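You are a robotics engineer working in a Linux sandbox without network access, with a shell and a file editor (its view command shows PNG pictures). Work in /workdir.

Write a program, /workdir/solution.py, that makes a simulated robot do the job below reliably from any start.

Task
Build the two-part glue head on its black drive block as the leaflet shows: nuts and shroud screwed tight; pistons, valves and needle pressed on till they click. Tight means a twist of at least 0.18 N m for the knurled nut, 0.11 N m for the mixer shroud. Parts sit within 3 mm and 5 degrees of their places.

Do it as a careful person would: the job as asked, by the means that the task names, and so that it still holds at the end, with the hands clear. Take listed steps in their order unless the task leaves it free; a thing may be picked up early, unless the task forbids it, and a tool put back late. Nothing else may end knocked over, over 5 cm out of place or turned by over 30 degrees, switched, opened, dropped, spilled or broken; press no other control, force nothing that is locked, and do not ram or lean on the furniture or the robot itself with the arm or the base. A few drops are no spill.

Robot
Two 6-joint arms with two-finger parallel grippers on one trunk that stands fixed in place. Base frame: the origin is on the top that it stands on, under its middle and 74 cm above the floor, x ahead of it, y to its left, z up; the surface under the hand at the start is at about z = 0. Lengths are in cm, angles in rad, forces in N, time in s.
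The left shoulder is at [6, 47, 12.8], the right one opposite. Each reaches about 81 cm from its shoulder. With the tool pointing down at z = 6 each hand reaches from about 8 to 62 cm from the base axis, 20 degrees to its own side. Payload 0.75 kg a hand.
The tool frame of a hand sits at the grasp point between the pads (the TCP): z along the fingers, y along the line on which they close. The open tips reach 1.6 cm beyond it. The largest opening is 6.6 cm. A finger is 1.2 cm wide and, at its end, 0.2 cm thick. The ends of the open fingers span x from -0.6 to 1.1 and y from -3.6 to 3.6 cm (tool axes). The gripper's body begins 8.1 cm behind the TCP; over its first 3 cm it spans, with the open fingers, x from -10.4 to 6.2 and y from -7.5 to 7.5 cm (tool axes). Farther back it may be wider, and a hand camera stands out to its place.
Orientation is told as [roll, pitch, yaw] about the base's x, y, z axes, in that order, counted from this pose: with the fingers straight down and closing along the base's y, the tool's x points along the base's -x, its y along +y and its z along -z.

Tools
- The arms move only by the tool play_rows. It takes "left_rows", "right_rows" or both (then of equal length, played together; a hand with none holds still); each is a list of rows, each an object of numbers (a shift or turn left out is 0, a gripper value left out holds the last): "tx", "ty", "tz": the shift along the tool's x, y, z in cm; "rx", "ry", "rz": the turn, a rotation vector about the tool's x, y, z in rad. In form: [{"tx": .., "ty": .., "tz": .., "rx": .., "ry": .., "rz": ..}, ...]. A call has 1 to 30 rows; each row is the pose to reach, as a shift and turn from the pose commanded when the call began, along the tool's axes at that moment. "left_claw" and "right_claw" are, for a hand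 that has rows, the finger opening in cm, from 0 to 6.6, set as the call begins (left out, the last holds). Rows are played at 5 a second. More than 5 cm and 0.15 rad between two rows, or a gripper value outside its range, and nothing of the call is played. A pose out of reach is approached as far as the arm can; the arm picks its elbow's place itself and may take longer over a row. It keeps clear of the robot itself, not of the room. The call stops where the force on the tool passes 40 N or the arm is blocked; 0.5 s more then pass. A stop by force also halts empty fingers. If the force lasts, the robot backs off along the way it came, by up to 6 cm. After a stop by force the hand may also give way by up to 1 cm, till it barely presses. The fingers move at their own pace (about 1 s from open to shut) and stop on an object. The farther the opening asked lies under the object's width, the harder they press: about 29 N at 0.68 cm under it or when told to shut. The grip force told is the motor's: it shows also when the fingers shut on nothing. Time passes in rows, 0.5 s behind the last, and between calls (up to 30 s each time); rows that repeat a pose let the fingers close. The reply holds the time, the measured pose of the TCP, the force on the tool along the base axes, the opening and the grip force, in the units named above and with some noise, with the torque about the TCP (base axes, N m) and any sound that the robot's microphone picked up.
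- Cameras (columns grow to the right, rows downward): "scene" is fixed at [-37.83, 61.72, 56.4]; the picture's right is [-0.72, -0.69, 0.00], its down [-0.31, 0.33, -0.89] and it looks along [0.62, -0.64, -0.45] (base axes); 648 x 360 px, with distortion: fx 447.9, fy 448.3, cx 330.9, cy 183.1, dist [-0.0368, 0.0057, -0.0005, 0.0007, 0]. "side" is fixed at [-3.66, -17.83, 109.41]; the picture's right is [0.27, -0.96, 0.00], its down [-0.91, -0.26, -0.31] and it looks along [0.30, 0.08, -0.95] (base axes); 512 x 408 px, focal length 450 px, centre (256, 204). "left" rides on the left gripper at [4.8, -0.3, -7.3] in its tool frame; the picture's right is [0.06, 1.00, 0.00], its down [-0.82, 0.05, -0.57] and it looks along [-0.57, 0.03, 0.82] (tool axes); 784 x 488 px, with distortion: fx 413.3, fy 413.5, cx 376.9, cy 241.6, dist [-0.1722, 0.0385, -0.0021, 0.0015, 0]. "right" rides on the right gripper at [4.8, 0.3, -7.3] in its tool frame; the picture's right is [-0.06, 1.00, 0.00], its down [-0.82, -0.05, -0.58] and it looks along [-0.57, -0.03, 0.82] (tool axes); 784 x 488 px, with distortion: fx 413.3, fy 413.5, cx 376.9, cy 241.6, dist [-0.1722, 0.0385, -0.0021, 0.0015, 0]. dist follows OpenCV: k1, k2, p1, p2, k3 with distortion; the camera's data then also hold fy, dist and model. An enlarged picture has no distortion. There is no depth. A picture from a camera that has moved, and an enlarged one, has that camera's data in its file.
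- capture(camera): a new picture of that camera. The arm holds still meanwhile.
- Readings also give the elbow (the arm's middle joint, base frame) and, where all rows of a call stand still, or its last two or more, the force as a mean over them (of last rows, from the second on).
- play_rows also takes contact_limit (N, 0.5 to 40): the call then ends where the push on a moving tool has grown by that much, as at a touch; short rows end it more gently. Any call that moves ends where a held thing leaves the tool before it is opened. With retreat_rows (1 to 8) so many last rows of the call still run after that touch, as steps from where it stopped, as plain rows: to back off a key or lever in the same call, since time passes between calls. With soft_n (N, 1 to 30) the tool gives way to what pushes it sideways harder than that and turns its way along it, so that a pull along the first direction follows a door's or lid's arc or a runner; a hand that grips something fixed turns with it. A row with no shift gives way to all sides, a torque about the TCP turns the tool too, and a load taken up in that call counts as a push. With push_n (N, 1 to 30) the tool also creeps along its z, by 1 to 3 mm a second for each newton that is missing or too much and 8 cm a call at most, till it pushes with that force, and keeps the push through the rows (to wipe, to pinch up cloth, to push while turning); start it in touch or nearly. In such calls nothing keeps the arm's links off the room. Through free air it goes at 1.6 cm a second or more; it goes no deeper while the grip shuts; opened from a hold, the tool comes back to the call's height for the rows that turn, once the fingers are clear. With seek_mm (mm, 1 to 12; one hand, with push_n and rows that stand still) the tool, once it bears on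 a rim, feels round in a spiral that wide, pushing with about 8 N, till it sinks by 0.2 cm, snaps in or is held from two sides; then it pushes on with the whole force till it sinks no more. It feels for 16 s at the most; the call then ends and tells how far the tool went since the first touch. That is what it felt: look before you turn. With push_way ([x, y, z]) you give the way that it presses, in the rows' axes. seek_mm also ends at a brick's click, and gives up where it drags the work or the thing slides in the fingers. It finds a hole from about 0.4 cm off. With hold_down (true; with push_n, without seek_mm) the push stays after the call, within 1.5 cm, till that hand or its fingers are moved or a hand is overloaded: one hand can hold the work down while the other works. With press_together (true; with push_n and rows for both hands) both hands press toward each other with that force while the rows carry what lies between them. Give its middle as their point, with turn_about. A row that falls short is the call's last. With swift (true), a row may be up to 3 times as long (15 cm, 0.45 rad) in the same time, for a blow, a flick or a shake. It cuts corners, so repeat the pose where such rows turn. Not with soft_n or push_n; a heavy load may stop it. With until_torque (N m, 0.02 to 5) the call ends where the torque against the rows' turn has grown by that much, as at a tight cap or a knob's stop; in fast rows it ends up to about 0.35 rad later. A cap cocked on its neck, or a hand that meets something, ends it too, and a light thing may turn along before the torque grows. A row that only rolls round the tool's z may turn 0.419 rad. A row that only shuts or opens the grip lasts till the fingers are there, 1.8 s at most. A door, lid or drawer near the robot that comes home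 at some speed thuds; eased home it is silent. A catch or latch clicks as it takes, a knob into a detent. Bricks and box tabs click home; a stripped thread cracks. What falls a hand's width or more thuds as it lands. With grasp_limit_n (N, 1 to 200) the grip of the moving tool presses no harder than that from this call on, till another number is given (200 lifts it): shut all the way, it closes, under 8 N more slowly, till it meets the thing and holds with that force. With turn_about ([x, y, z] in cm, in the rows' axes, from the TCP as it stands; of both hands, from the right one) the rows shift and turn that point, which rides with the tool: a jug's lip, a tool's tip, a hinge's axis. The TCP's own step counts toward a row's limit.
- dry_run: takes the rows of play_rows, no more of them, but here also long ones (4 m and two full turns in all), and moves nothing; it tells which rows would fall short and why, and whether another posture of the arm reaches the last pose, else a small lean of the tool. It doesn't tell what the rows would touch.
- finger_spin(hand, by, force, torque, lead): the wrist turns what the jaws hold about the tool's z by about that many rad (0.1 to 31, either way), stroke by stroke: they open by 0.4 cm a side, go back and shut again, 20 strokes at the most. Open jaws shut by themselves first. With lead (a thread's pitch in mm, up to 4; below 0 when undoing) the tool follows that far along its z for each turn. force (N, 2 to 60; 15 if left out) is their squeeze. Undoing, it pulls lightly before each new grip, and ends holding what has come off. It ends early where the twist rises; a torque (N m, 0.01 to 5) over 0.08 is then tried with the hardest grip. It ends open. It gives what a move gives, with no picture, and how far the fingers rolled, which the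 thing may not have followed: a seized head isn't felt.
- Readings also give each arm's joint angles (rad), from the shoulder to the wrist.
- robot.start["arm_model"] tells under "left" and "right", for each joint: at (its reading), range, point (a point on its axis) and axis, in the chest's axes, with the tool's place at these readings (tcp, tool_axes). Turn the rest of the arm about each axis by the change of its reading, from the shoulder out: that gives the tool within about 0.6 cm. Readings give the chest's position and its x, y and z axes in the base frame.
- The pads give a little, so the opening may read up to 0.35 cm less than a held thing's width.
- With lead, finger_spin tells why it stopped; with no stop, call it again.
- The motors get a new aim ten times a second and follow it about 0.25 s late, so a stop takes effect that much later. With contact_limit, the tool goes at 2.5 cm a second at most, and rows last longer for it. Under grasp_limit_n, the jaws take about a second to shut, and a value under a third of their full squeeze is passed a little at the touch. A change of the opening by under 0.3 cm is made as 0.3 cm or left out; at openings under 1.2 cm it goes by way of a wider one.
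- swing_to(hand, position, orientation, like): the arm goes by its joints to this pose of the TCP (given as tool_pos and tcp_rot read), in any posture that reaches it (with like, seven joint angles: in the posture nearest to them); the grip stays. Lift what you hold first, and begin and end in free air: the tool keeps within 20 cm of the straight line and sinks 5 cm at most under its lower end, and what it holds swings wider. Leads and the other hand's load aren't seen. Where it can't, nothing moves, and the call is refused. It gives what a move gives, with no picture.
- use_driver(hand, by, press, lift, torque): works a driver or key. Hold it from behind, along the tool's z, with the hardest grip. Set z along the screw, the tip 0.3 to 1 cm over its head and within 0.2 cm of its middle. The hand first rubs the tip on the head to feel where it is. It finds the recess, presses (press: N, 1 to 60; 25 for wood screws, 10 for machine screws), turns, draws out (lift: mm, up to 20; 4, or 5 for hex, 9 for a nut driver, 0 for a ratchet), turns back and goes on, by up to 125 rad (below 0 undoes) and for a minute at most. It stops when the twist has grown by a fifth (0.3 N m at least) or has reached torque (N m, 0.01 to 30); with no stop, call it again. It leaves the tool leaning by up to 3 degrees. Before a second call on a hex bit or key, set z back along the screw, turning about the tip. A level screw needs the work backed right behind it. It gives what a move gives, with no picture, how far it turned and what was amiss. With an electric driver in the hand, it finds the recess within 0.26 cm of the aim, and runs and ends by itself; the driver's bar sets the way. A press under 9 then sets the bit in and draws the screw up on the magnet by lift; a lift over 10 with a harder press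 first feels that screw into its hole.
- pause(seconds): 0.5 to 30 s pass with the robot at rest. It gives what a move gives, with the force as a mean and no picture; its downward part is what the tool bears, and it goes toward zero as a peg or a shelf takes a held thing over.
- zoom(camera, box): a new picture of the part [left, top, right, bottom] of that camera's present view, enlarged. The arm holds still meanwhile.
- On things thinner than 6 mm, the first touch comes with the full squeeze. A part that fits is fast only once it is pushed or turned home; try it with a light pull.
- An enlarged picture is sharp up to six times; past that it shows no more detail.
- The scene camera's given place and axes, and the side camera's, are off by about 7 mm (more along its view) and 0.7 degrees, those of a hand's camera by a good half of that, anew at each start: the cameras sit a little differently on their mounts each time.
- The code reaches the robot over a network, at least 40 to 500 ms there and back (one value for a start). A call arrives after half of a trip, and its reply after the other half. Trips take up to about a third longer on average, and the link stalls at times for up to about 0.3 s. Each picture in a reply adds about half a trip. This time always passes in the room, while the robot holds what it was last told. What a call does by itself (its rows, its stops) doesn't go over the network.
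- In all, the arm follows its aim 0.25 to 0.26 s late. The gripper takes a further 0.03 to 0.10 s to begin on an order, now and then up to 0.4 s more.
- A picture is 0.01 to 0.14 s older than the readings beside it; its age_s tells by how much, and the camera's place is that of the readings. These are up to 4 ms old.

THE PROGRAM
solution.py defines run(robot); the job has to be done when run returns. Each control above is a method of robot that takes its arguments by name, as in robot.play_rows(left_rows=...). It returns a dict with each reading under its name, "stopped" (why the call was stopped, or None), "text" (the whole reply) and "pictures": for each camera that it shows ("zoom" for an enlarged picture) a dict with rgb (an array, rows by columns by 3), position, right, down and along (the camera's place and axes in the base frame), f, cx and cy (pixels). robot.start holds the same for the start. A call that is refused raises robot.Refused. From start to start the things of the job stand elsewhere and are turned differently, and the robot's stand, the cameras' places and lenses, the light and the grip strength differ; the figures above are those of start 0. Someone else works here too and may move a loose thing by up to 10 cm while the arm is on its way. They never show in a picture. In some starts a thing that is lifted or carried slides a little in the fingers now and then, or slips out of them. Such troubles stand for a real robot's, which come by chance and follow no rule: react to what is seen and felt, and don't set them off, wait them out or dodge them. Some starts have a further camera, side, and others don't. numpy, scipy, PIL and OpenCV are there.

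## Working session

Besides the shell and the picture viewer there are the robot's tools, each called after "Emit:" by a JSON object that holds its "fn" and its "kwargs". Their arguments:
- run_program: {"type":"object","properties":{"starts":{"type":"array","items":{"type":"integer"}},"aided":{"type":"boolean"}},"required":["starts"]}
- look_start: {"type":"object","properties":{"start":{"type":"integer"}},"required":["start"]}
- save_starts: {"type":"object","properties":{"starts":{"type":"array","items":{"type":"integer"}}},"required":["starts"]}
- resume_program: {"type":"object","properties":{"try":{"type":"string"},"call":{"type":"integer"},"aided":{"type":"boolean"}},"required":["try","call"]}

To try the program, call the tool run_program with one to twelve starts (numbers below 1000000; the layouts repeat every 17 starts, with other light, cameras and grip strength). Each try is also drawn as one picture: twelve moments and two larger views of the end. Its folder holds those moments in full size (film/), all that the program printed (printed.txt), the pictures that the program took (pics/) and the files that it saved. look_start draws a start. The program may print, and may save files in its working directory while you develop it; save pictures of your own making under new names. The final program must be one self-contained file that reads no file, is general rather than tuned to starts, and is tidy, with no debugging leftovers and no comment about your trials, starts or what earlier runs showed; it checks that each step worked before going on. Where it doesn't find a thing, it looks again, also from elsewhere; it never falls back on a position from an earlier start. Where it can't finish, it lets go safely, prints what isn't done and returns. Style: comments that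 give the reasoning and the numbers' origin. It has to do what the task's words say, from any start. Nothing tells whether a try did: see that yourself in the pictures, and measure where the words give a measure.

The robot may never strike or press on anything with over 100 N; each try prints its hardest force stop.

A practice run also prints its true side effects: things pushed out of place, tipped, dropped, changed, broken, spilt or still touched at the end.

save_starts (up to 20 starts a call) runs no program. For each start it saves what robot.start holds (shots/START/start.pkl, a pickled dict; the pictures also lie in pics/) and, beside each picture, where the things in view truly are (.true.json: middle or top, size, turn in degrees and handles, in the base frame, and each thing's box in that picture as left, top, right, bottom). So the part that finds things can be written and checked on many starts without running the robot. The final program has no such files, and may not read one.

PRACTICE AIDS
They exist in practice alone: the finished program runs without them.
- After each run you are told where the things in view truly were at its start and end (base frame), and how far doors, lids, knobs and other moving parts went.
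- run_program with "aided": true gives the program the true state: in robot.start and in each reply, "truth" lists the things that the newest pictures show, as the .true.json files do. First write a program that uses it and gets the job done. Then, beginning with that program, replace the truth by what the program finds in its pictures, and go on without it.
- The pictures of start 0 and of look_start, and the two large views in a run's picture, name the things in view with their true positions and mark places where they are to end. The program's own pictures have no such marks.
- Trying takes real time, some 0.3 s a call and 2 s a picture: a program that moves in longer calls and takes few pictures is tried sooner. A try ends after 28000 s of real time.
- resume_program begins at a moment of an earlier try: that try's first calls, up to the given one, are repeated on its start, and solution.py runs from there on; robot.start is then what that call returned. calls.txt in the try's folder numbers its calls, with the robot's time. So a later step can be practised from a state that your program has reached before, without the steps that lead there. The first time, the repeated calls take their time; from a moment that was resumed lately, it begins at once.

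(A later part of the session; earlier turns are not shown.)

```bash
cd /workdir; cat src/56_find.py src/58_calibrate.py src/60_cell.py
```

```text
# ---------------------------------------------------------------- finding a thing

@functools.lru_cache(maxsize=None)
def template(kind, attitude):
    """Points by turns just under a resting thing's top and on the table round it, and what each colour counts there.

    Gives the thing's pose too; its hold lies over the origin.
    """
    rest = resting(kind, [0, 0], 0, attitude)
    rest = shifted(rest, carry(rest, Z * kind.hold) * [-1, -1, 0])
    solid, rims = Room([Thing(kind, rest, 0)]), carry(rest, kind.rims[:, 0])
    random = np.random.default_rng(0)
    inside = random.uniform(rims.min(0), rims.max(0), (20000, 3))
    inside = inside[(solid.distance(inside) < -.12) & (solid.distance(inside + .45 * Z) > -.12)]
    ground = random.uniform(rims.min(0) - 2, rims.max(0) + 2, (6000, 3)) * [1, 1, 0]
    off = solid.distance(ground[:, None] + np.outer(np.linspace(0, min(rims[:, 2].max(), 5), 15), Z)).min(1)
    ground = ground[np.abs(off - .4 - .03 * kind.radius) < .15]
    ground = ground[~kind.hides(carry(inverse(rest), 500 * Z), carry(inverse(rest), ground))]
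    points = np.stack([some[scattered(some, 32, some.mean(0)[None])] for some in (inside, ground)], 1).reshape(-1, 3)
    counts = np.zeros((len(points), UNKNOWN + 1), np.float32)
    for row, height in zip(counts[::2], carry(inverse(rest), points[::2])[:, 2]):
        _, own, allowed = next(coat for coat in kind.paint if height <= coat[0])
        row[:UNKNOWN], row[list(allowed)], row[own] = -1, .3, 1
    counts[1::2, MAT] = 1
    counts[1::2, [BLUE] + [colour for _, own, _ in kind.paint for colour in own]] = -1   # blue: it is on a bin
    counts[1::2, DARK] *= .3   # may be its shadow
    return rest, points.astype(np.float32), counts


def colour_scores(kind, attitude, places, views, colours, count):
    """How well the colours in the views fit the template's first points at each of these level poses."""
    _, points, counts = template(kind, attitude)
    points = carry(places, points[:count])
    total, known = np.zeros((2, len(places)))
    for view, image in zip(views, colours):
        near = (np.abs(view.pixels(points[:, 0]) - view.centre) < view.centre + 15 * kind.radius).all(1)
        seen = pick(image, view.pixels(points[near]), UNKNOWN)
        total[near] += counts[np.arange(count), seen].sum(1)
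        known[near] += (seen != UNKNOWN).sum(1)
    return total / (known + count)


def floor_under(places, known):
    """The height of the table, or of the flat top of a known thing, at these places.  NaN inside the leaflet."""
    heights = np.zeros(len(places))
    for thing in known:
        if thing.kind is LEAFLET:   # it is folded like a tent, with a floor
            x, y, _ = carry(inverse(pose(thing.pose[:3, 3], about(2, heading_of(thing.pose[:3, 2])))), places).T
            heights[(x > 0) & (np.abs(y) < 22)] = np.nan
        elif thing.pose[2, 2] > .99:
            local = np.abs(carry(inverse(thing.pose), places * [1, 1, 0]))
            for hx, hy, _, top, _ in thing.kind.boxes:
                heights = np.maximum(heights, (local[:, 0] < hx) * (local[:, 1] < hy) * (top + thing.pose[2, 3]))
    return heights


def guesses(kind, attitude, views, colours, known, count, raised=False, table=0.):
    """The resting poses that fit the colours best, no two alike: on the table, or raised on a known thing."""
    rest, points, _ = template(kind, attitude)
    step, hold = max(.3, .06 * kind.radius), carry(rest, Z * kind.hold)
    cells = np.mgrid[-3:52:step, -52:52:step, :1].reshape(3, -1).T
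    cells[:, 2] = floor_under(cells, known)
    cells = cells[cells[:, 2] > 0 if raised else cells[:, 2] == 0] + Z * table
    # Only where the hold shows about its own colour in most views is it worth trying the whole template.
    own = next(coat for coat in kind.paint if kind.hold <= coat[0])[1]
    votes = np.zeros(len(cells))
    for view, image in zip(views, colours):
        size = int(max(kind.width, .5) * .6 * view.focal[0] / view.pose[2, 3]) | 1
        vote = np.where(cv2.dilate(np.isin(image, own).astype(np.uint8), np.ones((size, size))), 2, image == UNKNOWN)
        votes += pick(vote.astype(np.uint8), view.pixels((cells + hold).astype(np.float32)), 1) - 1.
    cells = cells[np.argsort(-votes)[:min((votes > 0).sum(), 4000)]]
    cells = cells[Room(known).distance(cells + hold) > 0]
    turns = min(int(5 * np.hypot(*points[:, :2].T).max() / step), 72) if attitude == LYING or kind.boxes else 1
    if not len(cells):
        return []
    places = pose(cells[:, None], about(2, np.arange(turns) * 2 * np.pi / turns)).reshape(-1, 4, 4).astype(np.float32)
    for tried, kept in (12, 8000), (32, 1000), (64, 1000):   # more and more points on fewer and fewer places
        scores = np.concatenate([colour_scores(kind, attitude, part, views, colours, tried)
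                                 for part in np.array_split(places, 1 + len(places) * tried // 100000)])
        best = np.argsort(-scores)[:kept]
        places = places[best]
    places, found = places[scores[best] > .6 * scores.max()].astype(float), []
    while len(places) and len(found) < count:
        found.append(places[0] @ rest)
        apart = np.linalg.norm(carry(places, points[:12]) - carry(places[0], points[:12]), axis=2).max(1)
        places = places[apart > .6 + .2 * kind.radius]
    return found


def lettering(thing, views):
    """From 1 if the views show the blue A and the red B where the pose has them, to -1 if swapped."""
    votes = [0]
    for view in views:
        for points, normal, sign in thing.kind.labels:
            points = carry(thing.pose, points)
            if unit(view.pose[:3, 3] - points[0]) @ thing.pose[:3, :3] @ normal > .25:
                seen = pick(view.unexplained([]), view.pixels(points), UNKNOWN)
                votes += list(sign * ((seen == BLUE) * 1. - (seen == RED))[seen != UNKNOWN])
    return np.mean(votes)


def ends_swapped(piston, view):
    """Whether a close view shows a piston to be the other way round.  Its lower end has a dark bore."""
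    upward = unit(view.pose[:3, 3] - piston.middle) @ piston.pose[:3, 2]
    rings = [circle(Z * piston.kind.height * (upward > 0), share * piston.kind.width)[0] for share in (.06, .32)]
    middle, face = (np.median(pick(view.rgb[..., 1], view.pixels(carry(piston.pose, ring)), 0)) for ring in rings)
    return abs(upward) > .3 and (middle < .85 * face) == (upward > 0)


def settle(thing, views, known, doubt=.3):
    """Fits a thing that rests on something, and is known to about `doubt` cm."""
    kind = thing.kind
    heading = min(1.5 * doubt / kind.radius, .3)
    if is_lying(thing.pose) and kind is not LEAFLET:   # it may lie with one end on something
        frame = pose(thing.middle, about(2, np.arctan2(thing.pose[1, 2], thing.pose[0, 2])))
        return Fit(thing, views, frame, [doubt, doubt, .12, 1e-3, .05, heading], known)
    return Fit(thing, views, pose(thing.middle), [doubt, doubt, .04, .002, .002, heading if kind.boxes else 1e-3], known)


def likeness(thing, views, colours, raised):
    """How well the colours on a resting thing and round it fit the views: the worse of the two, up to 1.

    Round a thing that is raised on another there is no mat to be seen.
    """
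    attitude = LYING if is_lying(thing.pose) else STANDING if thing.pose[2, 2] > 0 else UPSIDE_DOWN
    rest, points, counts = template(thing.kind, attitude)
    axis = 2 if attitude == LYING else 0
    R = about(2, np.arctan2(*thing.pose[1::-1, axis]) - np.arctan2(*rest[1::-1, axis]))
    points = thing.middle + (points - Thing(thing.kind, rest).middle) @ R.T
    to_thing, total, known = inverse(thing.pose), np.zeros(2), np.zeros(2)
    for view, image in zip(views, colours):
        seen = pick(image, view.pixels(points), UNKNOWN)
        seen[1::2][thing.kind.hides(carry(to_thing, view.pose[:3, 3]), carry(to_thing, points[1::2]))] = UNKNOWN
        total += counts[np.arange(len(points)), seen].reshape(-1, 2).sum(0)
        known += (seen != UNKNOWN).reshape(-1, 2).sum(0)
    return ((total + [0, 1.6 * raised]) / (known + [6, 2])).min()


def own_colour(thing, views, others):
    """The share of an upright thing's top that shows its own colour, as far as nothing hides it."""
    rest, points, counts = template(thing.kind, STANDING)
    points, votes = carry(thing.pose @ inverse(rest), points[::2]), [0]
    for view in views:
        seen = pick(view.unexplained([]), view.pixels(points), UNKNOWN)
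        for other in others:
            seen[other.kind.hides(*(carry(inverse(other.pose), at) for at in (view.pose[:3, 3], points)))] = UNKNOWN
        votes += list((counts[::2][np.arange(len(points)), seen] == 1)[seen != UNKNOWN])
    return np.mean(votes)


def find(kind, views, known, attitudes=(STANDING, LYING)):
    """Fits of the places at which a thing of this kind may be, each with a score, the best first."""
    colours, fits = [view.unexplained(known) for view in views], []
    for attitude, raised in itertools.product(attitudes, (False, True)):
        for where in guesses(kind, attitude, views, colours, known, 2 if raised else 4, raised):
            fit = settle(Thing(kind, where), views, known, .15 + .04 * kind.radius)
            found = Thing(kind, fit.pose)
            fit.colour = likeness(found, views, colours, raised)
            fit.score = .5 * (fit.colour + lettering(found, views)) + fit.quality - .08 * (attitude == UPSIDE_DOWN)
            fits.append(fit)
    return sorted(fits, key=lambda fit: -fit.score)
# ---------------------------------------------------------------- calibration
# The hands lie degrees from where they are read, mostly because each joint's reading is off by a fixed
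# amount.  Things that stand still, seen from many sides, tell these errors and how the cameras sit.

# The usual size of each of a chain's errors, then of the shift and the turn of the camera on its mount.
USUAL_ERRORS = np.repeat([.03, .15, .2, .004, .25, .005], [6, 2, 3, 3, 3, 3])


def calibrate(sightings):
    """Sets the arms' errors and the things' places, from pairs of a view and a fit in its camera's frame."""
    views, fits = zip(*sightings)
    arms, things = list({view.arm: 0 for view in views}), list({fit.thing: 0 for fit in fits})
    owner, shown = np.array([[arms.index(view.arm), things.index(fit.thing)] for view, fit in sightings]).T
    q, places = np.array([view.q for view in views]), np.array([thing.pose for thing in things])
    seen = inverse(np.array([fit.pose for fit in fits])) @ np.array([fit.frame for fit in fits])
    # A fit is half as good as its edges claim; the arm repeats its model to 0.3 mm and 1.5 mrad.
    scatter = 4 * np.linalg.inv([fit.information + 1e-3 * np.eye(6) for fit in fits])
    roots = np.linalg.cholesky(np.linalg.inv(scatter + np.diag(np.repeat([.03, .0015], 3) ** 2)))
    usual = np.r_[np.tile(USUAL_ERRORS, len(arms)), np.tile([3, 3, .1], len(things))]

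    def misfits(x):
        own, moves = np.split(x * usual, [len(USUAL_ERRORS) * len(arms)])
        cameras, moves = np.empty_like(seen), moves.reshape(-1, 3)
        for i, (arm, errors) in enumerate(zip(arms, np.split(own, len(arms)))):
            arm.true, arm.mount = Chain(arm.side, errors[:14]), arm.told_mount @ pose(errors[14:17], turn(errors[17:]))
            cameras[owner == i] = arm.tool(q[owner == i]) @ arm.mount
        now = pose(places[:, :3, 3] + moves * [1, 1, 0], about(2, moves[:, 2]) @ places[:, :3, :3])
        for thing, where in zip(things, now):
            thing.pose = where
        left = inverse(cameras) @ now[shown] @ seen
        return np.einsum('ij,ijk->ik', np.c_[left[:, :3, 3], turn_of(left)], roots)

    x, trust = np.zeros(len(usual)), np.ones((len(fits), 1))
    for _ in range(5):   # Gauss-Newton; a view whose fit went astray counts less each time
        misfit = (trust * misfits(x)).ravel()
        J = np.array([(trust * misfits(x + step)).ravel() - misfit for step in 1e-4 * np.eye(len(x))]) * 1e4
        x -= np.linalg.solve(J @ J.T + np.eye(len(x)), J @ misfit + x)
        sizes = np.linalg.norm(misfits(x), axis=1)
        trust = 1 / np.hypot(1, (sizes[:, None] / max(2.5, 1.5 * np.median(sizes))) ** 2)
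    return sizes
# ---------------------------------------------------------------- the work cell

def slab(x0, x1, top):
    return Thing(Kind('slab', boxes=[((x1 - x0) / 2, 60, 0, top, 0)]), pose([(x0 + x1) / 2, 0, 0]))


# Until things are found the hands stay above whatever may be there: the tie rods are 11.6 cm high, the
# leaflet at the back 26.5.
UNSEEN = [slab(0, 56, 13), slab(43, 70, 27)]
# Big and gaudy things are looked for first, so that they can't be taken for the small and pale ones.
GAUDY = [LEAFLET, PEG_BOARD, MANIFOLD, RESIN_BARREL, HARDENER_BARREL, NUT, NUT]
FAINT = [VALVE, VALVE, SHROUD, LARGE_PISTON, MIXER, SMALL_PISTON, NEEDLE]
TO_FIND = GAUDY + FAINT  # DEV
# Seen from 37 cm, these spots cover one arm's half of the table about twice over.
SURVEY_SPOTS = np.array([[40, 11, 0], [24, 11, 0], [8, 11, 0], [8, 34, 0], [24, 34, 0], [40, 34, 0.]])
# A right fit finds over half of a thing's edges and has a score near 1; wrong ones stay well under that.
GOOD_FIT, LIKELY, SURE = .45, .75, .95


class Cell:
    """The two arms, and what is known of the things on the table."""

    def __init__(self, robot):
        self.robot, self.block = robot, None
        self.arms = [Arm(robot, side) for side in ('left', 'right')]
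        self.things = [Thing(POST, pose())] + [Thing(STAND, pose([6, y, 0])) for y in (47, -47)]
        self.surveyed = False

    def known(self, *without):
        return [thing for thing in self.things if thing not in without]

    def room(self, *without, also=()):
        """Bins and boxes may stand from 26 cm behind the block on, though not where a part lies."""
        if not self.surveyed:
            return Room(self.known(*without) + UNSEEN)
        front = max([self.block.pose[0, 3] + 25.5] + [thing.middle[0] + 3 for thing in self.things if thing.kind.width])
        return Room([*self.known(*without), *also, slab(front, 70, 9)])

    def travel(self, arm, goal, opening=OPEN, holding=None):
        """Takes a hand to a posture.  holding: the part in its fingers, and the part's pose in the tool's frame."""
        if joint_room(goal) < -.03:
            raise Trouble('out of reach')
        if holding:
            part, held = holding
            balls = part.kind.balls()
            path = self.room(part).route(arm, goal, arm.opening, np.c_[carry(held, balls[:, :3]), balls[:, 3]])
        else:
            path = self.room().route(arm, goal, max(opening, arm.opening))
        if not arm.follow(path, claw=None if holding else opening):
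            raise Trouble('the hand was stopped on its way')

    def park(self, *arms):
        """Takes hands aside, out of the other one's way and sight."""
        for arm in arms:
            aside = pose([30, -42 * arm.chain.mirror, 28], TOOL_DOWN)
            if np.linalg.norm(gap(aside, arm.tool())[:3]) > 8:
                self.travel(arm, arm.solve(aside), arm.claw)

    def other(self, arm):
        return self.arms[arm is self.arms[0]]

    def picture(self, arm):
        view = View(arm, self.robot.capture(camera=arm.side)['pictures'][arm.side])
        log('picture', arm, view)  # DEV
        arm.q = view.q
        return view

    def look_from(self, arm, posture):
        self.park(self.other(arm))
        self.travel(arm, posture)
        return self.picture(arm)

    def look_at(self, target, distances, arms=None, whim=0.):
        """A picture from nearly above a place, with little travel.  With whim, from another side each time."""
        room, choices = Room(self.things + UNSEEN), []
        for farther in 0, 8, 16:
            for arm in arms or self.arms:
                postures = viewpoints(arm, room, target, np.add(distances, farther), .5 + farther / 40)
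                steep = -(arm.tool(postures) @ arm.mount)[:, 2, 2]
                costs = np.linalg.norm((postures - arm.q) * JOINT_LEVERS, axis=1) / 30 - 6 * steep
                choices += [(cost + whim * CHANCE.random(), arm, q) for cost, q in zip(costs, postures)]
            if choices:
                return self.look_from(*min(choices, key=lambda choice: choice[0])[1:])
        raise Trouble('no hand can look at that place')

    def spot_block(self, view):
        """Fits the block in a picture from an arm whose errors aren't known, so that the table seems off by 3 cm."""
        colours = [view.unexplained([])]
        fits = [Fit(Thing(BLOCK, where), [view], pose(carry(where, 2 * Z), view.pose[:3, :3]),
                    [.4, .4, 1.5, .05, .05, .05], starts=32)
                for table in (0, -3, 3) for where in guesses(BLOCK, STANDING, [view], colours, [], 4, table=table)
                if where[0, 0] > 0]   # it is bolted down with its letters towards the robot
        if fits:
            best = max(fits, key=lambda fit: fit.quality * fit.amount ** .5)
            return Fit(Thing(BLOCK, best.pose), [view], view.pose, [.2, .2, .5, .005, .005, .01])

    def calibrate_arm(self, arm, sightings):
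        """Looks at the block from afar, then from postures as unlike as can be.  Gives the views and their fits."""
        for attempt in range(5):
            view = self.look_at(np.array([22., 0, 3]), (38, 44), [arm], whim=attempt)
            fit = self.spot_block(view)
            log('first', fit)  # DEV
            if not fit or fit.quality < GOOD_FIT + .05 or fit.amount < 100:
                continue
            level = pose(fit.pose[:3, 3] * [1, 1, 0], about(2, turn_of(fit.pose)[2]))
            block = fit.thing = self.block or Thing(BLOCK, level)
            own = [(view, fit)]
            calibrate(sightings + own)
            postures = viewpoints(arm, self.room(), carry(block.pose, 4 * Z), (20, 28), .9)
            weights = np.array([3, 2, 2, 1, 1, .6])
            postures = list(postures[scattered(postures * weights, 6, [arm.q * weights])])
            while postures:
                view = self.look_from(arm, postures.pop(np.abs(np.array(postures) - arm.q).max(1).argmin()))
                fit = Fit(block, [view], view.pose, np.repeat([1.2, .05], 3) / (1 + len(own)), starts=48)
                log('cal', fit)  # DEV
                if fit.quality > GOOD_FIT:
                    own.append((view, fit))
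                    calibrate(sightings + own)
            if len(own) > 4:
                self.block = block
                return own
        raise Trouble('the drive block was not found')

    def recalibrate(self, views, landmarks):
        """Calibrates the arms anew with every good sighting of these level things."""
        sightings = []
        for view in views:
            view.place()
            for thing in landmarks:
                fit = Fit(thing, [view], view.pose, [.2, .2, .2, .005, .005, .005], self.things, starts=8)
                if fit.amount > .6 * thing.kind.radius + 6 and fit.quality > GOOD_FIT + .03:
                    sightings.append((view, fit))
        misfits = calibrate(sightings)
        log('recal', misfits)  # DEV
        for view in views:
            view.place()

    def search(self, kind, views, spots, attitudes, known):
        """Finds a thing in the views.  Takes a close look where in doubt, and looks at the spots if it is not there."""
        spots, examined = list(spots), []
        while True:
            fits = find(kind, views, known, attitudes) if views else []
            log('find', kind, fits)  # DEV
            rivals = [fit for fit in fits if fit.score > max(fits[0].score - .15, LIKELY - .2)]
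            places = [Thing(kind, fit.pose).middle for fit in rivals]
            clear = rivals and rivals[0].score > SURE and np.ptp(places, axis=0).max() < 2
            doubtful = [place for place in places if all(np.linalg.norm(place - other) > 4 for other in examined)]
            if doubtful and not clear and kind.radius < 8.5 and len(examined) < 6:
                examined.append(doubtful[0])
                views.append(self.look_at(doubtful[0], (19, 24)))
            elif rivals and rivals[0].score > LIKELY:
                return rivals[0].pose
            elif spots:
                views.append(self.look_at(spots.pop(0), (30, 38), whim=2.))
            else:
                return None

    def survey(self):
        """Calibrates the arms, and finds the block, the parts and what stands in the way."""
        sightings, views = [], []
        for arm in self.arms:
            sightings += self.calibrate_arm(arm, sightings)
            views += [self.look_at(spot * [1, -arm.chain.mirror, 1], (34, 40), [arm]) for spot in SURVEY_SPOTS]
        self.things.append(self.block)
        close = [view for view, _ in sightings]
        self.recalibrate(close + views, [self.block])
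        for kinds in GAUDY, FAINT:
            for kind in kinds:
                attitudes = [LYING] if kind is LEAFLET else [STANDING] if kind is PEG_BOARD else [STANDING, LYING]
                where = self.search(kind, views, self.everywhere() * (kind is not PEG_BOARD), attitudes, self.things)
                if where is not None:
                    self.things.append(Thing(kind, where, 1. if kind is LEAFLET else .25))
                elif kind is not PEG_BOARD:
                    raise Trouble(f'the {kind.name} was not found')
            # Things that stand on the table tie the calibration down far from the block.
            loose = [thing for thing in self.things if thing.kind in GAUDY + FAINT]
            landmarks = [thing for thing in loose if thing.pose[2, 2] > .99 and thing.pose[2, 3] < .3]
            for thing in landmarks:
                thing.pose = pose(thing.pose[:3, 3] * [1, 1, 0], about(2, turn_of(thing.pose)[2]))
            self.recalibrate(close + views, [self.block] + landmarks)
            for thing in loose:
                if thing not in landmarks:
                    thing.pose = settle(thing, views, self.things, .15).pose
        self.surveyed = True

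    def everywhere(self, near=np.zeros(3)):
        """The spots that cover the table, the nearest first."""
        return sorted(np.r_[SURVEY_SPOTS, SURVEY_SPOTS * [1, -1, 1]], key=lambda spot: np.linalg.norm(spot - near))

    def find_again(self, part, near):
        """Finds a part that was moved or has fallen, and is likely to be near a place."""
        around = near * [1, 1, 0] + np.array([[0, 0, 0], [6, 6, 0], [6, -6, 0], [-6, -6, 0], [-6, 6, 0]])
        where = self.search(part.kind, [], list(around) + self.everywhere(near),
                            [STANDING, LYING] + [UPSIDE_DOWN] * part.kind.flips, self.known(part))
        if where is None:
            raise Trouble(f'the {part.kind.name} is lost')
        part.pose = where
```

```bash
cd /workdir; cat src/70_handling.py src/75_screwing.py
```

```text
# ---------------------------------------------------------------- handling a part

HOVER = 1.3   # how high a part's foot stops over its seat's mouth while it is measured
# Snaps take about 12 N, and from about 17 N on a part slides between the pads.
GRIP_BEARS = 14.5


class Lost(Trouble):
    """A part is not where it was thought to be."""


def widest(arm, room, tool, width):
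    """The opening that leaves most room on both sides of the fingers at this tool pose."""
    openings = np.minimum(width + np.array([SPARE, 1.2, 2.]), OPEN)
    clear = room.clearance(arm, np.tile(arm.solve(tool), (3, 1)), openings)
    return openings[np.argmax(np.minimum(clear, (openings - width) / 2) + 1e-3 * openings)]


def lookout(arm, room, above, part, opening):
    """A posture at or behind the pose above a part, from which the camera has the part well in its picture."""
    for back in 0, 2, 4, 7:
        tool = above @ pose(-back * Z)
        x, y, z = carry(inverse(tool @ arm.mount), part.middle)
        q = arm.solve(tool)
        if abs(y / z) < .36 and joint_room(q) > 0 and (not back or room.clearance(arm, q, opening)[0] > .5):
            return q
    return arm.solve(above)


class Hand:
    """One arm at work on one part, from taking it to letting it go."""

    def __init__(self, cell, part, plan):
        self.cell, self.part, self.plan, self.arm = cell, part, plan, plan.arm
        self.held = None   # the part's pose in the tool's frame
        self.width = 0.    # the opening with the part between the pads
        self.room = cell.room(part)

    def take(self):
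        """Takes a last look at the part, grips and lifts it.  Tells False if the plan no longer fits its place."""
        cell, arm, part, plan = self.cell, self.arm, self.part, self.plan
        tool = plan.start @ plan.grasp.pose
        opening = widest(arm, self.room, tool, plan.grasp.width)
        cell.park(cell.other(arm))
        cell.travel(arm, lookout(arm, self.room, shifted(tool, Z * plan.lift), part, opening), opening)
        view = cell.picture(arm)
        fit = settle(part, [view], cell.known(part), .25)
        log('before', part, fit, view)  # DEV
        if fit.quality < .35:
            raise Lost('it is not where it was')
        if part.kind in (LARGE_PISTON, SMALL_PISTON) and ends_swapped(Thing(part.kind, fit.pose), view):
            log('FLIPPED')  # DEV
            fit.pose = fit.pose @ pose(Z * part.kind.height, about(0, np.pi))
        moved, part.pose = fit.pose @ inverse(part.pose), fit.pose
        plan.start, before, tool = moved @ plan.start, tool, moved @ tool
        if np.linalg.norm(gap(tool, before) * np.repeat([1, 3], 3)) > .8:
            return False
        if np.hypot(*arm.miss(tool)[:2]) > .6:
            arm.slide(shifted(tool, Z * plan.lift))
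        if not arm.arrive(tool):
            self.let_go(opening, plan.lift)
            raise Lost('the fingers did not get round it')
        held = inverse(arm.tool()) @ plan.start
        if plan.grasp.makeshift:   # the pads will square it up, and it is laid down that much turned
            askew = (heading_of(arm.tool()[:3, 1]) - heading_of(plan.start[:3, 2]) + np.pi / 4) % (np.pi / 2) - np.pi / 4
            start, plan.goal = (swung(where, Z * plan.grasp.hold, askew) for where in (plan.start, plan.goal))
            held = inverse(arm.tool()) @ start
        arm.grip(0, 5, grasp_limit_n=200)
        log('gripped', part, arm, tool)  # DEV
        least = .8 if plan.grasp.makeshift else plan.grasp.width - .45
        if not least < arm.opening < plan.grasp.width + .2:
            self.let_go(opening, plan.lift)
            raise Lost('the fingers did not shut on it')
        # Shutting has drawn it to the middle between the pads.
        self.held, self.width = shifted(held, -Y * carry(held, Z * plan.grasp.hold)[1]), arm.opening
        arm.slide(shifted(tool, Z * plan.lift), 2)
        return True

    def holds(self):
        return self.held is not None and self.arm.opening > min(self.width - .3, .5 * self.width)

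    def bring(self, where, height):
        """Carries the part to above a place, and sees there how it now sits in the fingers.  Gives the view."""
        arm = self.arm
        self.cell.travel(arm, arm.solve(shifted(where @ inverse(self.held), Z * height)), holding=(self.part, self.held))
        if not self.holds():
            raise Lost('it slipped out of the fingers')
        view = self.cell.picture(arm)
        # Between the pads it can shift, and swivel about the line on which they close.
        part = Thing(self.part.kind, view.tool @ self.held)
        pinch = pose(carry(part.pose, Z * self.plan.grasp.hold), view.tool[:3, :3])
        fit = Fit(part, [view], pinch, [.25, .05, .3, .02, .03, .02], starts=64)
        # A large slide or swivel needs clear evidence.  Seen end on, a swivel doesn't show at all.
        end_on = abs(unit(part.middle - view.pose[:3, 3]) @ part.pose[:3, 2]) > .92
        for swivel, margin in (.02, .06), (.02 if end_on else .3, .12):
            if fit.quality < GOOD_FIT + .1:
                wide = Fit(part, [view], pinch, [.5, .06, .7, .02, swivel, .02], starts=160)
                fit = wide if wide.quality > fit.quality + margin else fit
        log('in hand', self.part, fit, view)  # DEV
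        if fit.quality < (.2 if part.kind is MIXER else .33):   # the mixer's edges are faint
            raise Trouble('it is not seen in the fingers')
        self.held = inverse(view.tool) @ fit.pose
        return view

    def tool_for(self, where):
        """The tool pose that puts the part at a place."""
        tool = where @ inverse(self.held)
        q = self.arm.solve(tool)
        if joint_room(q) < -.03 or self.room.clearance(self.arm, q, self.arm.opening)[0] < -.35:
            raise Trouble('it has slid too far in the fingers')
        return tool

    def let_go(self, opening, rise):
        arm, self.held = self.arm, None
        arm.relax()
        arm.grip(opening, 3)
        arm.slide(shifted(arm.tool(), Z * rise), 2)

    def leave(self, where, rise):
        """Lets go of the part, which is to stay at this place."""
        self.part.pose = where
        self.let_go(widest(self.arm, self.room, self.arm.tool(), self.plan.grasp.width), rise)

    def set_down(self, where, rise):
        """Puts the part on the table.  If the hand can't make up for how it has slid, it rights itself there."""
        self.bring(where, 2.)
        try:
            tool = self.tool_for(where)
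        except Trouble:
            tool = where @ self.plan.grasp.pose
            tool = shifted(tool, -Z * min(carry(tool @ self.held, self.part.kind.rims[:, 0])[:, 2].min(), 0))
        self.arm.creep(tool, .1, self.held[:3, 3])
        self.leave(where, rise)

    def put_back(self):
        """Returns the part to where it was taken from, by feel, as it isn't known just how it is held."""
        arm, where, lift = self.arm, self.plan.start, self.plan.lift
        tool, height = where @ self.plan.grasp.pose, lift
        try:
            self.cell.travel(arm, arm.solve(shifted(tool, Z * lift)), holding=(self.part, self.held))
        except Trouble:   # then onto whatever is below
            height = arm.tool()[2, 3] - tool[2, 3]
            tool = shifted(arm.tool(), -Z * height)
            where = tool @ self.held
        try:
            while height > .25 and arm.bearing() < TOUCH:
                height = max(height - .5, 0)
                arm.slide(shifted(tool, Z * height))
        finally:
            self.leave(where, lift)

    def insert(self, step, anchor, attempt):
        """Brings the part over its seat, and feeds it in.  The seat is measured in the same picture as the part."""
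        arm, part, seat = self.arm, self.part, self.plan.goal
        view = self.bring(seat, step.entry + HOVER)
        others = self.cell.known(part) + [Thing(part.kind, view.tool @ self.held)]
        fit = Fit(anchor, [view], view.pose, [.1, .1, .1, .004, .004, .004], others)
        log('anchor', anchor, fit, view)  # DEV
        if fit.quality > GOOD_FIT - .1:
            seat = fit.pose @ inverse(anchor.pose) @ seat
        # After two misses the measurement is in doubt, most of all along the line of sight.
        aside = unit(view.pose[:3, 2] * [1, 1, 0]) * .16 * (0, 0, 1, -1)[attempt]
        goal, foot = self.tool_for(shifted(seat, aside)), self.held[:3, 3]
        arm.clicked = False
        arm.creep(shifted(goal, Z * (step.entry + .25)), .04, foot)
        for depth in -.03, .2:
            if arm.bearing() < TOUCH:
                arm.nudge(shifted(goal, Z * (step.entry - depth)), foot)
            log('entry', part, arm, goal, foot)  # DEV

        def height():
            return -arm.miss(goal, foot)[2]

        # A soft arm that is sent 6 mm on presses with a few newtons only, if the part stands on a rim.
        for level in np.linspace(max(step.entry - .6, step.rest), step.rest, 1 + int(step.entry / 2)):
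            arm.follow(arm.line(shifted(goal, Z * level), .38), .4, free=False)
            log('down', part, arm, goal, foot)  # DEV
            if height() > level + .3 and not arm.clicked:
                arm.press(8, goal, foot)
                log('shove', part, arm, goal, foot)  # DEV
                if height() > max(level + .3, step.entry - .25) and not arm.clicked:
                    raise Trouble('it did not go in')
        for force in step.forces:
            if step.clicks:
                over = arm.clicked or height() < -.2 or step.flat_top and arm.bearing() > GRIP_BEARS
            else:
                over = height() < step.rest + .12
            if over:
                break
            arm.press(force, goal, foot)
            log('press %d' % force, part, arm, goal, foot)  # DEV
        # What hasn't clicked may stay, if it is well in its hole and can be pushed from above.
        if not arm.clicked and (height() > step.rest + (.65 if step.flat_top else .3)
                                or step.clicks and not step.flat_top):
            raise Trouble('it did not go home')
        self.leave(shifted(self.plan.goal, Z * (.4 if step.clicks else step.rest)), self.plan.rise)
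        part.home = step.clicks and arm.clicked
# ---------------------------------------------------------------- pressing and screwing what sits on its seat

STROKE = 5.5                      # rad: nearly the whole range of the last joint
TIPS = np.array([.25, 0, 1.6])    # the middle of the shut fingers' ends


def upright_hand(cell, part, height, point, opening, rolls):
    """The arm and tool pose that bring a point of the tool to a height on a part, as upright as reach allows.

    The hand has room there at each of these angles of the last joint, and stands at the first.
    """
    choices, spot, room = [], carry(part.pose, Z * height), cell.room(part)
    for arm, lean in itertools.product(cell.arms, (0, .05, .1, .15, .2, .26, .33)):
        tools = pose(spot, about(2, np.arange(0, 6.28, .4)) @ about(1, lean) @ TOOL_DOWN) @ pose(-Z * point[2])
        q = arm.solve(np.array([shifted(tools, Z * up) for up in (0, 4)]))
        q[..., 5] = 0
        for spare, posture in zip(joint_room(q).min(0), q[0]):
            if spare > 0:
                awkward = max(1 - spare / .08, 0) + 2 * max(1.1 - posture[2], 0)
                choices.append((20 * lean + awkward + part.troubles * .5 * CHANCE.random(), arm, posture))
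    for _, arm, posture in sorted(choices, key=lambda choice: choice[0]):
        sweep = posture + np.outer(np.multiply(rolls, arm.chain.mirror), np.eye(6)[5])
        if room.clearance(arm, sweep, opening).min() > 0:
            return arm, arm.tool(sweep[0]) @ pose(-point * [1, 1, 0])
    raise Trouble('no hand gets at it from above')


def on_seat(cell, part, views, doubt=.3):
    """Fits a part on its seat, where it can't be far off sideways but may stand too high.  None if it isn't there."""
    others = cell.known(part)
    fit = Fit(part, views, pose(part.pose[:3, 3]), [.08, .08, doubt, .03, .03, 1e-3], others, starts=48)
    # Edges and colour together come to over 1 where the part is, and to under 0.8 on a bare seat.
    fit.colour = own_colour(Thing(part.kind, fit.pose), views, others)
    log('seated', part, fit, views[-1])  # DEV
    return fit if fit.quality + fit.colour > .9 else None


def hover_over(cell, arm, tool, rise, opening, part):
    """Takes a hand to above a tool pose at a seated part.  Gives that pose as the picture from there corrects it."""
    cell.park(cell.other(arm))
    cell.travel(arm, arm.solve(shifted(tool, Z * rise)), opening)
    fit = on_seat(cell, part, [cell.picture(arm)])
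    if not fit:
        raise Lost('it is not on its seat')
    top = Z * part.kind.height
    return shifted(tool, carry(fit.pose, top) - carry(part.pose, top))


def push_home(cell, part):
    """Presses a part down with the shut fingertips till it clicks: they can't slide off it as a grip would."""
    arm, tool = upright_hand(cell, part, part.kind.height, TIPS, 0., [0.])
    tool = hover_over(cell, arm, tool, 3., 3., part)
    arm.grip(0, 4)
    arm.clicked = False
    arm.creep(shifted(tool, -.2 * Z), .06, TIPS)
    for force in range(7, 29, 3):
        if arm.clicked or np.hypot(*arm.miss(tool, TIPS)[:2]) > .45:
            break
        arm.press(force, tool, TIPS)
        log('push %d' % force, part, arm, tool, TIPS)  # DEV
    arm.relax()
    arm.slide(shifted(arm.tool(), 3 * Z), 2)
    part.home = arm.clicked
    if not part.home:
        raise Trouble('it did not click')


class Screwing:
    """Runs a part down its thread with a light grip, stroke by stroke, and tightens it with a firm one."""

    def __init__(self, cell, part, step):
        self.part, self.step = part, step
        self.opening, self.rise = part.kind.width + 1, part.kind.height - step.turn_at + 2.5
        self.arm, tool = upright_hand(cell, part, step.turn_at, Z, self.opening, np.linspace(-.5, .5, 14) * STROKE)
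        tool = hover_over(cell, self.arm, tool, self.rise, self.opening, part)
        self.grasp = inverse(part.pose) @ tool @ pose(rotation=about(2, STROKE / 2))   # with the last joint at 0

    def run_down(self):
        """The share of its thread that the part has run down."""
        return np.clip(self.part.turned / (2 * np.pi * self.step.turns), 0, 1)

    def take_anew(self, roll):
        """Opens, winds the wrist to an angle and finds the part's middle again, from which the soft arm drifts."""
        arm = self.arm
        arm.roll(roll - arm.chain.mirror * arm.q[5], self.opening, 3)
        goal = self.part.pose @ self.grasp @ pose(rotation=about(2, roll))
        miss = arm.miss(goal, Z)
        if (np.hypot(*miss[:2]) > .15 or abs(miss[2]) > .25) and not arm.arrive(goal, Z):
            raise Trouble('the fingers did not get round it')

    def stroke(self, way, **options):
        """Turns the part by a whole stroke, down (1) or up (-1).  Tells whether something stopped it."""
        arm, part = self.arm, self.part
        self.take_anew(-way * STROKE / 2)
        angle, down = arm.q[5], self.run_down()
        through = arm.roll(way * STROKE, 0, 5, **options)
        part.turned += way * abs(arm.q[5] - angle)
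        part.pose = shifted(part.pose, Z * self.step.rest * (down - self.run_down()))
        log('stroke', part, arm, part.pose @ self.grasp, part.turned)  # DEV
        if abs(arm.opening - part.kind.width) > .4:
            raise Trouble('the fingers slid off it')
        return not through

    def tighten(self):
        """Small turns, each of which adds some 0.04 N m.  One reading is noisy, so two have to agree."""
        arm = self.arm
        arm.relax()
        self.take_anew(-1.5)
        arm.grip(0, 5, grasp_limit_n=200)
        twists = [0.]
        while len(twists) < 20:
            arm.roll(.06 if twists[-1] < self.step.torque else .01)
            twists.append(-arm.torque @ arm.tool()[:3, 2])
            log('twist', self.part, arm, self.part.pose @ self.grasp, self.part.turned)  # DEV
            if np.mean(twists[-2:]) > self.step.torque:
                return True
        return False

    def run(self):
        arm, part = self.arm, self.part
        try:
            for _ in range(int(self.step.turns * 2 * np.pi / STROKE) + 6):
                if self.stroke(1, until_torque=.07, grasp_limit_n=14) and self.tighten():
                    part.home = self.run_down() > .7
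                    if part.home:
                        return
                    while part.turned > 0:   # tight so soon, it has caught askew
                        self.stroke(-1, grasp_limit_n=200)
                    part.turned = 0.
                    raise Trouble('its thread jammed')
            raise Trouble('it did not get tight')
        finally:
            arm.relax()
            arm.grip(self.opening, 3)
            arm.slide(shifted(arm.tool(), Z * self.rise), 2)
```

```bash
cd /workdir; cat src/80_job.py; cat exp/dev.py
```

```text
# ---------------------------------------------------------------- the job

class Step:
    """One part's seat in the block's frame, and how deep it goes in after the first touch (entry).

    flat_top: whether it can be pushed home from above.  rest: how high it sits before it is screwed
    down by so many turns, with the pads at the height turn_at, to this torque.
    """

    def __init__(self, kind, y, z, entry, clicks=False, flat_top=False, rest=0., turns=0., turn_at=0., torque=0.):
        self.kind, self.seat, self.entry, self.clicks, self.flat_top = kind, pose([0, y, z]), entry, clicks, flat_top
        self.rest, self.turns, self.turn_at, self.torque = rest, turns, turn_at, torque
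        self.forces = (9, 12, 15, 18, 21, 24, 27) if clicks else (7,) if turns else (7, 11, 15)
        self.part = None


def leaflet_steps():
    """The torques lie well over those asked for, as their reading is noisy."""
    return [Step(LARGE_PISTON, 2.1, 4.6, 1., True, True), Step(SMALL_PISTON, -2.1, 4.6, 1., True, True),
            Step(RESIN_BARREL, 2.1, 3.4, 3.), Step(HARDENER_BARREL, -2.1, 3.4, 3.), Step(MANIFOLD, 0, 7.9, 3.2),
            *[Step(NUT, y, 10.4, 1.2, rest=.6, turns=6.1, turn_at=1.1, torque=.29) for y in (6.4, -6.4)],
            *[Step(VALVE, y, 9.2, 1.2, True, True) for y in (2.9, -2.9)],
            Step(MIXER, 0, 12.96, .94), Step(SHROUD, 0, 12.13, 7.6, rest=.5, turns=3., turn_at=3.2, torque=.19),
            Step(NEEDLE, 0, 18.8, .9, True)]


MAX_TROUBLES = 9   # with one part, before the job is given up


class Job:
    def __init__(self, robot):
        self.cell, self.steps = Cell(robot), leaflet_steps()
        self.why = 'it does not stay where it is put'   # the last trouble

    def seat(self, step):
        return self.cell.block.pose @ step.seat

    def entered(self, step):
        """Whether a part is in or on its seat, though perhaps not home."""
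        T = inverse(self.seat(step)) @ step.part.pose
        return np.hypot(*T[:2, 3]) < .4 and T[2, 2] > .98 and -.5 < T[2, 3] < step.entry + .3

    def parts(self):
        return [step.part for step in self.steps]

    def built_before(self, step):
        return [Thing(other.kind, self.seat(other)) for other in self.steps[:self.steps.index(step)]]

    def make_way(self, step):
        """Moves a part to a free place if it would be hard to get at once the steps before it are done."""
        cell, built = self.cell, self.built_before(step)
        then, bare = (Station(cell.arms, cell.room(*self.parts(), also=things), proper_grasps(step.kind), step.kind,
                              step.part.pose).costs.min() for things in (built, []))
        return then < min(bare + 3, 8) or self.move(step, cell.room(step.part, also=built))

    def clear_round(self, step):
        """Moves away the nearest loose part that may keep the hands from this one."""
        def distance(other):
            return np.linalg.norm(other.part.middle - step.part.middle) - other.kind.radius

        for other in sorted(self.steps[self.steps.index(step) + 1:], key=distance):
            later = self.cell.room(other.part, also=self.built_before(other))
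            if distance(other) < 9 and self.persist(other, lambda: self.move(other, later), 1):
                return

    def move(self, step, later=None):
        """Takes a part one leg towards its seat, or to a stopover that is free `later`.  Tells whether it did."""
        cell, part = self.cell, step.part
        plan = Carry(cell.arms, cell.room(part), part.kind, part.pose, self.seat(step), step.entry + HOVER, later,
                     whim=min(.5 * part.troubles, 2))
        log('plan', part, plan)  # DEV
        if np.isinf(plan.cost):
            if not later:
                self.clear_round(step)
            raise Lost('no hand can take it')
        if self.entered(step):
            plan.lift = max(plan.lift, step.entry + HOVER)
        hand = Hand(cell, part, plan)
        try:
            if not hand.take():
                return False
            if plan.to_seat:
                self.feed(hand, step)
            else:
                hand.set_down(plan.goal, plan.rise)
            return True
        except Trouble:
            if hand.held is None:
                raise
            if hand.holds():
                hand.put_back()
                raise
            part.pose = hand.arm.tool() @ hand.held
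            hand.arm.slide(shifted(hand.arm.tool(), 2 * Z))
            raise Lost('it slipped out of the fingers')

    def feed(self, hand, step):
        """Tries a few times to insert the part that a hand holds, measuring anew each time."""
        manifold = next(part for part in self.parts() if part.kind is MANIFOLD)
        anchor = manifold if manifold.home and step.kind is not NUT else self.cell.block
        for attempt in range(4):
            try:
                return hand.insert(step, anchor, attempt)
            except Trouble as why:
                log('trouble', why)  # DEV
                if not hand.holds():
                    raise
                height = (hand.arm.tool() @ hand.held)[2, 3] - hand.plan.goal[2, 3]
                if height < step.entry + .8:
                    hand.arm.relax()
                    hand.arm.slide(shifted(hand.arm.tool(), Z * (step.entry + HOVER - height)))
                elif attempt:
                    raise
        raise Trouble('it does not go in')

    def check(self, step):
        """Sees whether a part that has no click or thread to tell it has gone all the way down."""
        cell, part = self.cell, step.part
        views = [cell.picture(min(cell.arms, key=lambda arm: np.linalg.norm(arm.tool()[:3, 3] - part.middle)))]
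        fit = on_seat(cell, part, views)
        if not fit or abs(fit.motion[2]) > .2:
            fit = on_seat(cell, part, views + [cell.look_at(part.middle, (17, 23), whim=2.)])
        if not fit:
            raise Lost('it is not on its seat')
        part.home = fit.pose[2, 3] < self.seat(step)[2, 3] + .25
        if not part.home:
            part.pose = fit.pose
            raise Trouble('it stands too high')

    def locate(self, step):
        """Finds a part again.  If it was last at its seat it may well be in it."""
        cell, part, seat = self.cell, step.part, self.seat(step)
        near = part.middle
        if np.linalg.norm((near - seat[:3, 3])[:2]) < 2:
            views = [cell.look_at(carry(seat, Z * part.kind.height), (17, 23), whim=3.) for _ in range(2)]
            if not self.entered(step):
                part.pose = shifted(seat, Z * max(step.rest, .4 * step.clicks))
            fit = on_seat(cell, part, views, .5)
            if fit:
                part.pose = shifted(part.pose, Z * fit.motion[2])
                return
        part.turned = 0.
        cell.find_again(part, near)

    def advance(self, step):
        """Does what a part needs next.  Tells whether it is home."""
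        part = step.part
        if self.entered(step) and step.turns:
            Screwing(self.cell, part, step).run()
        elif self.entered(step) and step.flat_top and part.pushes < 2:
            part.pushes += 1
            push_home(self.cell, part)
        elif self.move(step) and self.entered(step):
            part.pushes = 0
            if not step.turns and not step.clicks:
                self.check(step)
        return part.home

    def persist(self, step, action, patience):
        """Repeats an action till it tells that it is finished, finding its part again if need be.  Tells if it is."""
        step.part.troubles, lost = 0, False
        for _ in range(8 + 3 * patience):
            try:
                if lost:
                    self.locate(step)
                    lost = False
                if action():
                    return True
            except Trouble as why:
                log('trouble', why)  # DEV
                step.part.troubles, lost, self.why = step.part.troubles + 1, lost or isinstance(why, Lost), why
                if step.part.troubles > patience:
                    break
        return False

    def build(self):
        cell = self.cell
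        cell.survey()
        for step in self.steps:   # of two parts that are alike, the one farther left goes to the left seat
            step.part = max((thing for thing in cell.known(*self.parts()) if thing.kind is step.kind),
                            key=lambda thing: thing.middle[1])
        log('surveyed', self)  # DEV
        for step in self.steps[1:]:
            self.persist(step, lambda: self.make_way(step), 3)
        for step in self.steps:
            if not self.persist(step, lambda: self.advance(step), MAX_TROUBLES):
                raise Trouble(f'{step.kind.name}: {self.why}')
            step.part.pose = self.seat(step)
            log('done', self, step)  # DEV


def run(robot):
    job = Job(robot)
    try:
        job.build()
    except Trouble as why:
        print(f'Stopped: {why}.')
        print('Not done:', ', '.join(step.kind.name for step in job.steps if not (step.part and step.part.home)))
    for arm in job.cell.arms:
        try:
            job.cell.park(arm)
        except Trouble as why:
            print(f'The {arm.side} hand is not parked: {why}.')
# development logging (appended to the program while developing)
import sys,time,traceback,pickle,os
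np.set_printoptions(precision=2,suppress=True,linewidth=220)
class Rec:
    def __init__(s,robot): s.r=robot; s.start=robot.start; s.Refused=robot.Refused; s.n=0; s.truth=[]; s.clock=0; s.calls=[]
    def __getattr__(s,name):
        def f(**k):
            r=getattr(s.r,name)(**k); s.n+=1; s.clock=r.get('clock',s.clock)
            if name in('capture','zoom'): s.truth=r.get('truth') or []; s.npic=s.n
            s.calls.append((name,k,{a:b for a,b in r.items() if a not in('pictures','truth','text')}))
            x=[l[:110] for l in r['text'].split('\n') if 'heard' in l or 'stopped' in l or 'out of reach' in l]
            if x and 'torque grew' not in x[0]: out('   !',*x)
            return r
        return f
LOG=None; REC=None; JOB=None; EVENTS=[]; SUMMARY=[]
def out(*a):
    print(REC.n if REC else 0,*a,file=LOG,flush=True)
def aligned():
    B=JOB.cell.block.pose; b=B[:2,3]; N=np.array([min((14.5,19.5,24.5),key=lambda x:abs(x-b[0])),min((-8,-3,2,7),key=lambda y:abs(y-b[1])),0]); return B@pose(-N)
def truth_of(kind,where):
    t=[o for o in REC.truth if o['name']==kind.name]
    if not t or JOB.cell.block is None: return None,None
    m=Thing(kind,where).middle; A=aligned(); o=min(t,key=lambda o:np.linalg.norm(carry(A,o['centre'])-m)); return m-carry(A,o['centre']),o
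def versus(kind,where):
    e,o=truth_of(kind,where)
    return '' if o is None else 'err %s tilt %.0f/%s'%(e,np.degrees(np.arccos(where[2,2])),o['tilt'])
def state(view):
    a=view.arm; return dict(n=view.n,side=a.side,q=view.q,opening=view.opening,true=(a.true.offsets,a.true.upper,a.true.fore,a.true.shoulder),mount=a.mount,things=[(t.kind.name,t.pose) for t in JOB.cell.things],truth=view.truth)
def lean_of(G): return np.degrees(np.arccos(-G[2,2]))*np.sign(G[2,0]+1e-9)
def log(what,*a):
    if what=='picture':
        arm,view=a; view.n=REC.n; view.truth=REC.truth; d=gap(arm.tool(view.q),arm.tool()); EVENTS.append(('picture',state(view),d))
    elif what in('first','cal'): out(what,a[0] and 'q %.2f a %.0f'%(a[0].quality,a[0].amount))
    elif what=='recal': out(what,len(a[0]),np.percentile(a[0],[50,90,100]))
    elif what=='find': out(what,a[0].name,'; '.join('%s z%.1f c%.2f q%.2f s%.2f'%(Thing(a[0],f.pose).middle[:2],f.pose[2,2],f.colour,f.quality,f.score) for f in a[1][:2]))
    elif what=='surveyed': out('surveyed at',REC.clock,'block',a[0].cell.block.pose[:2,3],'cpu %.0f'%time.process_time())
    elif what=='plan':
        part,c=a; out('PLAN',part.kind.name,part.middle,c.arm.side,'lean %.0f'%lean_of(c.grasp.pose),'*'*c.grasp.makeshift,'cost %.1f (%.1f %.1f)'%(c.cost,*c.c),'seat' if c.to_seat else ('stand' if c.goal[2,2]>.7 else 'lay',c.goal[:2,3]))
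    elif what in('before','in hand','anchor','flipped','seated'):
        part,fit,view=a; m=getattr(fit,'motion',np.zeros(6)); col=getattr(fit,'colour',None)
        out(' ',what,'q %.2f a %.0f'%(fit.quality,fit.amount),m[:3],np.degrees(m[3:]).round(1),versus(part.kind,fit.pose),'' if col is None else 'c %.2f'%col)
        EVENTS.append((what,state(view),dict(kind=part.kind.name,prior=fit.thing.pose,pose=fit.pose,frame=fit.frame,play=fit.play,quality=fit.quality,others=[(t.kind.name,t.pose) for t in fit.others])))
    elif what=='gripped': part,arm,tool=a; out('  gripped',arm.opening,gap(arm.tool(),tool)[:3],'B %.0f'%arm.bearing())
    elif what in('stroke','twist'): part,arm,tool,x=a; out('   ',what,'%.2f tw %.2f'%(x,-arm.torque@arm.tool()[:3,2]),-arm.miss(tool,Z)[:3],arm.opening)
    elif what=='creep': EVENTS.append(('creep',dict(n=REC.n),(a[1],a[0].bearing(),a[0].bias.copy())))
    elif what=='trouble': out('TROUBLE',repr(a[0])); SUMMARY.append('%d:%s'%(REC.n,str(a[0])[:28]))
    elif what=='done': out('DONE',a[1].kind.name,REC.clock)
    elif len(a)==4 and isinstance(a[1],Arm):
        part,arm,goal,foot=a; m=-arm.miss(goal,foot); out('   ',what,m[:3],np.degrees(m[3:5]).round(1),'B %.0f'%arm.bearing(),arm.opening,'CLICK'*arm.clicked)
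    else: out(what,*a)
_run,_Job=run,Job
class Job(_Job):
    def __init__(s,robot):
        global JOB; JOB=s; _Job.__init__(s,robot)
def run(robot):
    global LOG,REC
    LOG=open('log.txt','w'); REC=Rec(robot)
    try: _run(REC)
    except Exception: traceback.print_exc(file=LOG); SUMMARY.append(traceback.format_exc()[-200:])
    finally:
        pickle.dump((EVENTS,REC.calls),open('events.pkl','wb')); LOG.flush()
        print('done',sum(bool(p and p.home) for p in JOB.parts()),'calls',REC.n,'cpu %.0f'%time.process_time(),'|'.join(SUMMARY)[:400])
```

```bash
cd /workdir; cat dev/lg.sh; ls runs | tail -30; grep -n "TROUBLE\|DONE\|PLAN" runs/031_start33/log.txt | head -60
```

```text
#!/bin/bash
# lg.sh RUN from to : log lines by call number
awk -v a=${2:-0} -v b=${3:-9999} '$1+0>=a && $1+0<=b' /workdir/runs/$1/log.txt | grep -v " find \|^[0-9]* cal\|first" | sed 's/  */ /g; s/\[ /[/g; s/ \]/]/g; s/-0\. /0 /g; s/\b0\././g' | cut -c1-150
027_start7
027_start8
027_start9
028_start14
029_start10
029_start11
029_start12
029_start13
029_start14
029_start15
029_start16
029_start2
029_start5
029_start6
029_start8
029_start9
030_start0
030_start1
031_start19
031_start22
031_start23
031_start25
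031_start26
031_start27
031_start28
031_start29
031_start30
031_start31
031_start32
031_start33
39:67 PLAN large piston [ 6.42 -8.24  0.81] right lean 35  cost 3.1 (1.2 0.8) seat
50:93 DONE large piston 177.4
51:93 PLAN small piston [ 21.5  -37.81   0.81] right lean 0  cost 2.0 (0.7 0.8) seat
62:116 DONE small piston 211.7
63:116 PLAN resin barrel [38.89 -9.82  2.47] right lean 0  cost 1.6 (0.2 1.4) seat
73:142 DONE resin barrel 245.7
74:142 PLAN hardener barrel [ 16.23 -31.41   2.47] right lean 0  cost 1.6 (0.2 1.4) seat
85:165 DONE hardener barrel 278.7
86:165 PLAN manifold [ 3.31 24.04  2.92] left lean 35  cost 3.2 (0.7 0.4) seat
96:185 DONE manifold 311.1
97:185 PLAN knurled nut [30.57 27.79  1.03] left lean 0  cost 1.1 (0.5 0.6) seat
99:187 TROUBLE Lost('it is not where it was')
102:189 PLAN knurled nut [35.69 25.27  1.03] left lean 0  cost 1.4 (0.6 0.8) seat
144:303 DONE knurled nut 525.9
145:303 PLAN knurled nut [ 28.06 -38.51   1.03] right lean 0  cost 1.1 (0.5 0.6) seat
149:312 TROUBLE Trouble('the hand was stopped on its way')
150:313 TROUBLE Lost('it slipped out of the fingers')
153:315 PLAN knurled nut [ 26.4  -35.38   1.02] right lean 0  cost 1.4 (0.6 0.8) seat
155:317 TROUBLE Lost('it is not where it was')
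158:319 PLAN knurled nut [ 26.14 -35.29   1.02] right lean 0  cost 1.8 (1.0 0.8) seat
160:321 TROUBLE Lost('it is not where it was')
163:323 PLAN knurled nut [ 26.13 -35.32   1.02] right lean 0  cost 2.3 (0.9 1.4) seat
165:325 TROUBLE Lost('it is not where it was')
168:327 PLAN knurled nut [ 26.25 -35.17   1.02] right lean 0  cost 1.8 (0.6 0.7) seat
170:329 TROUBLE Lost('it is not where it was')
173:331 PLAN knurled nut [ 26.3  -35.28   1.02] right lean 12  cost 2.1 (1.1 0.7) seat
175:333 TROUBLE Lost('it is not where it was')
178:335 PLAN knurled nut [ 26.25 -35.4    1.02] right lean 0  cost 2.0 (1.3 0.7) seat
180:337 TROUBLE Lost('it is not where it was')
183:339 PLAN knurled nut [ 26.55 -35.33   1.02] right lean 12  cost 1.9 (0.9 0.8) seat
185:341 TROUBLE Lost('it is not where it was')
188:343 PLAN knurled nut [ 26.27 -35.16   1.02] right lean 0  cost 2.0 (1.1 0.8) seat
190:345 TROUBLE Lost('it is not where it was')
193:347 PLAN knurled nut [ 26.36 -35.24   1.03] right lean 12  cost 1.7 (0.8 0.7) seat
195:349 TROUBLE Lost('it is not where it was')
```

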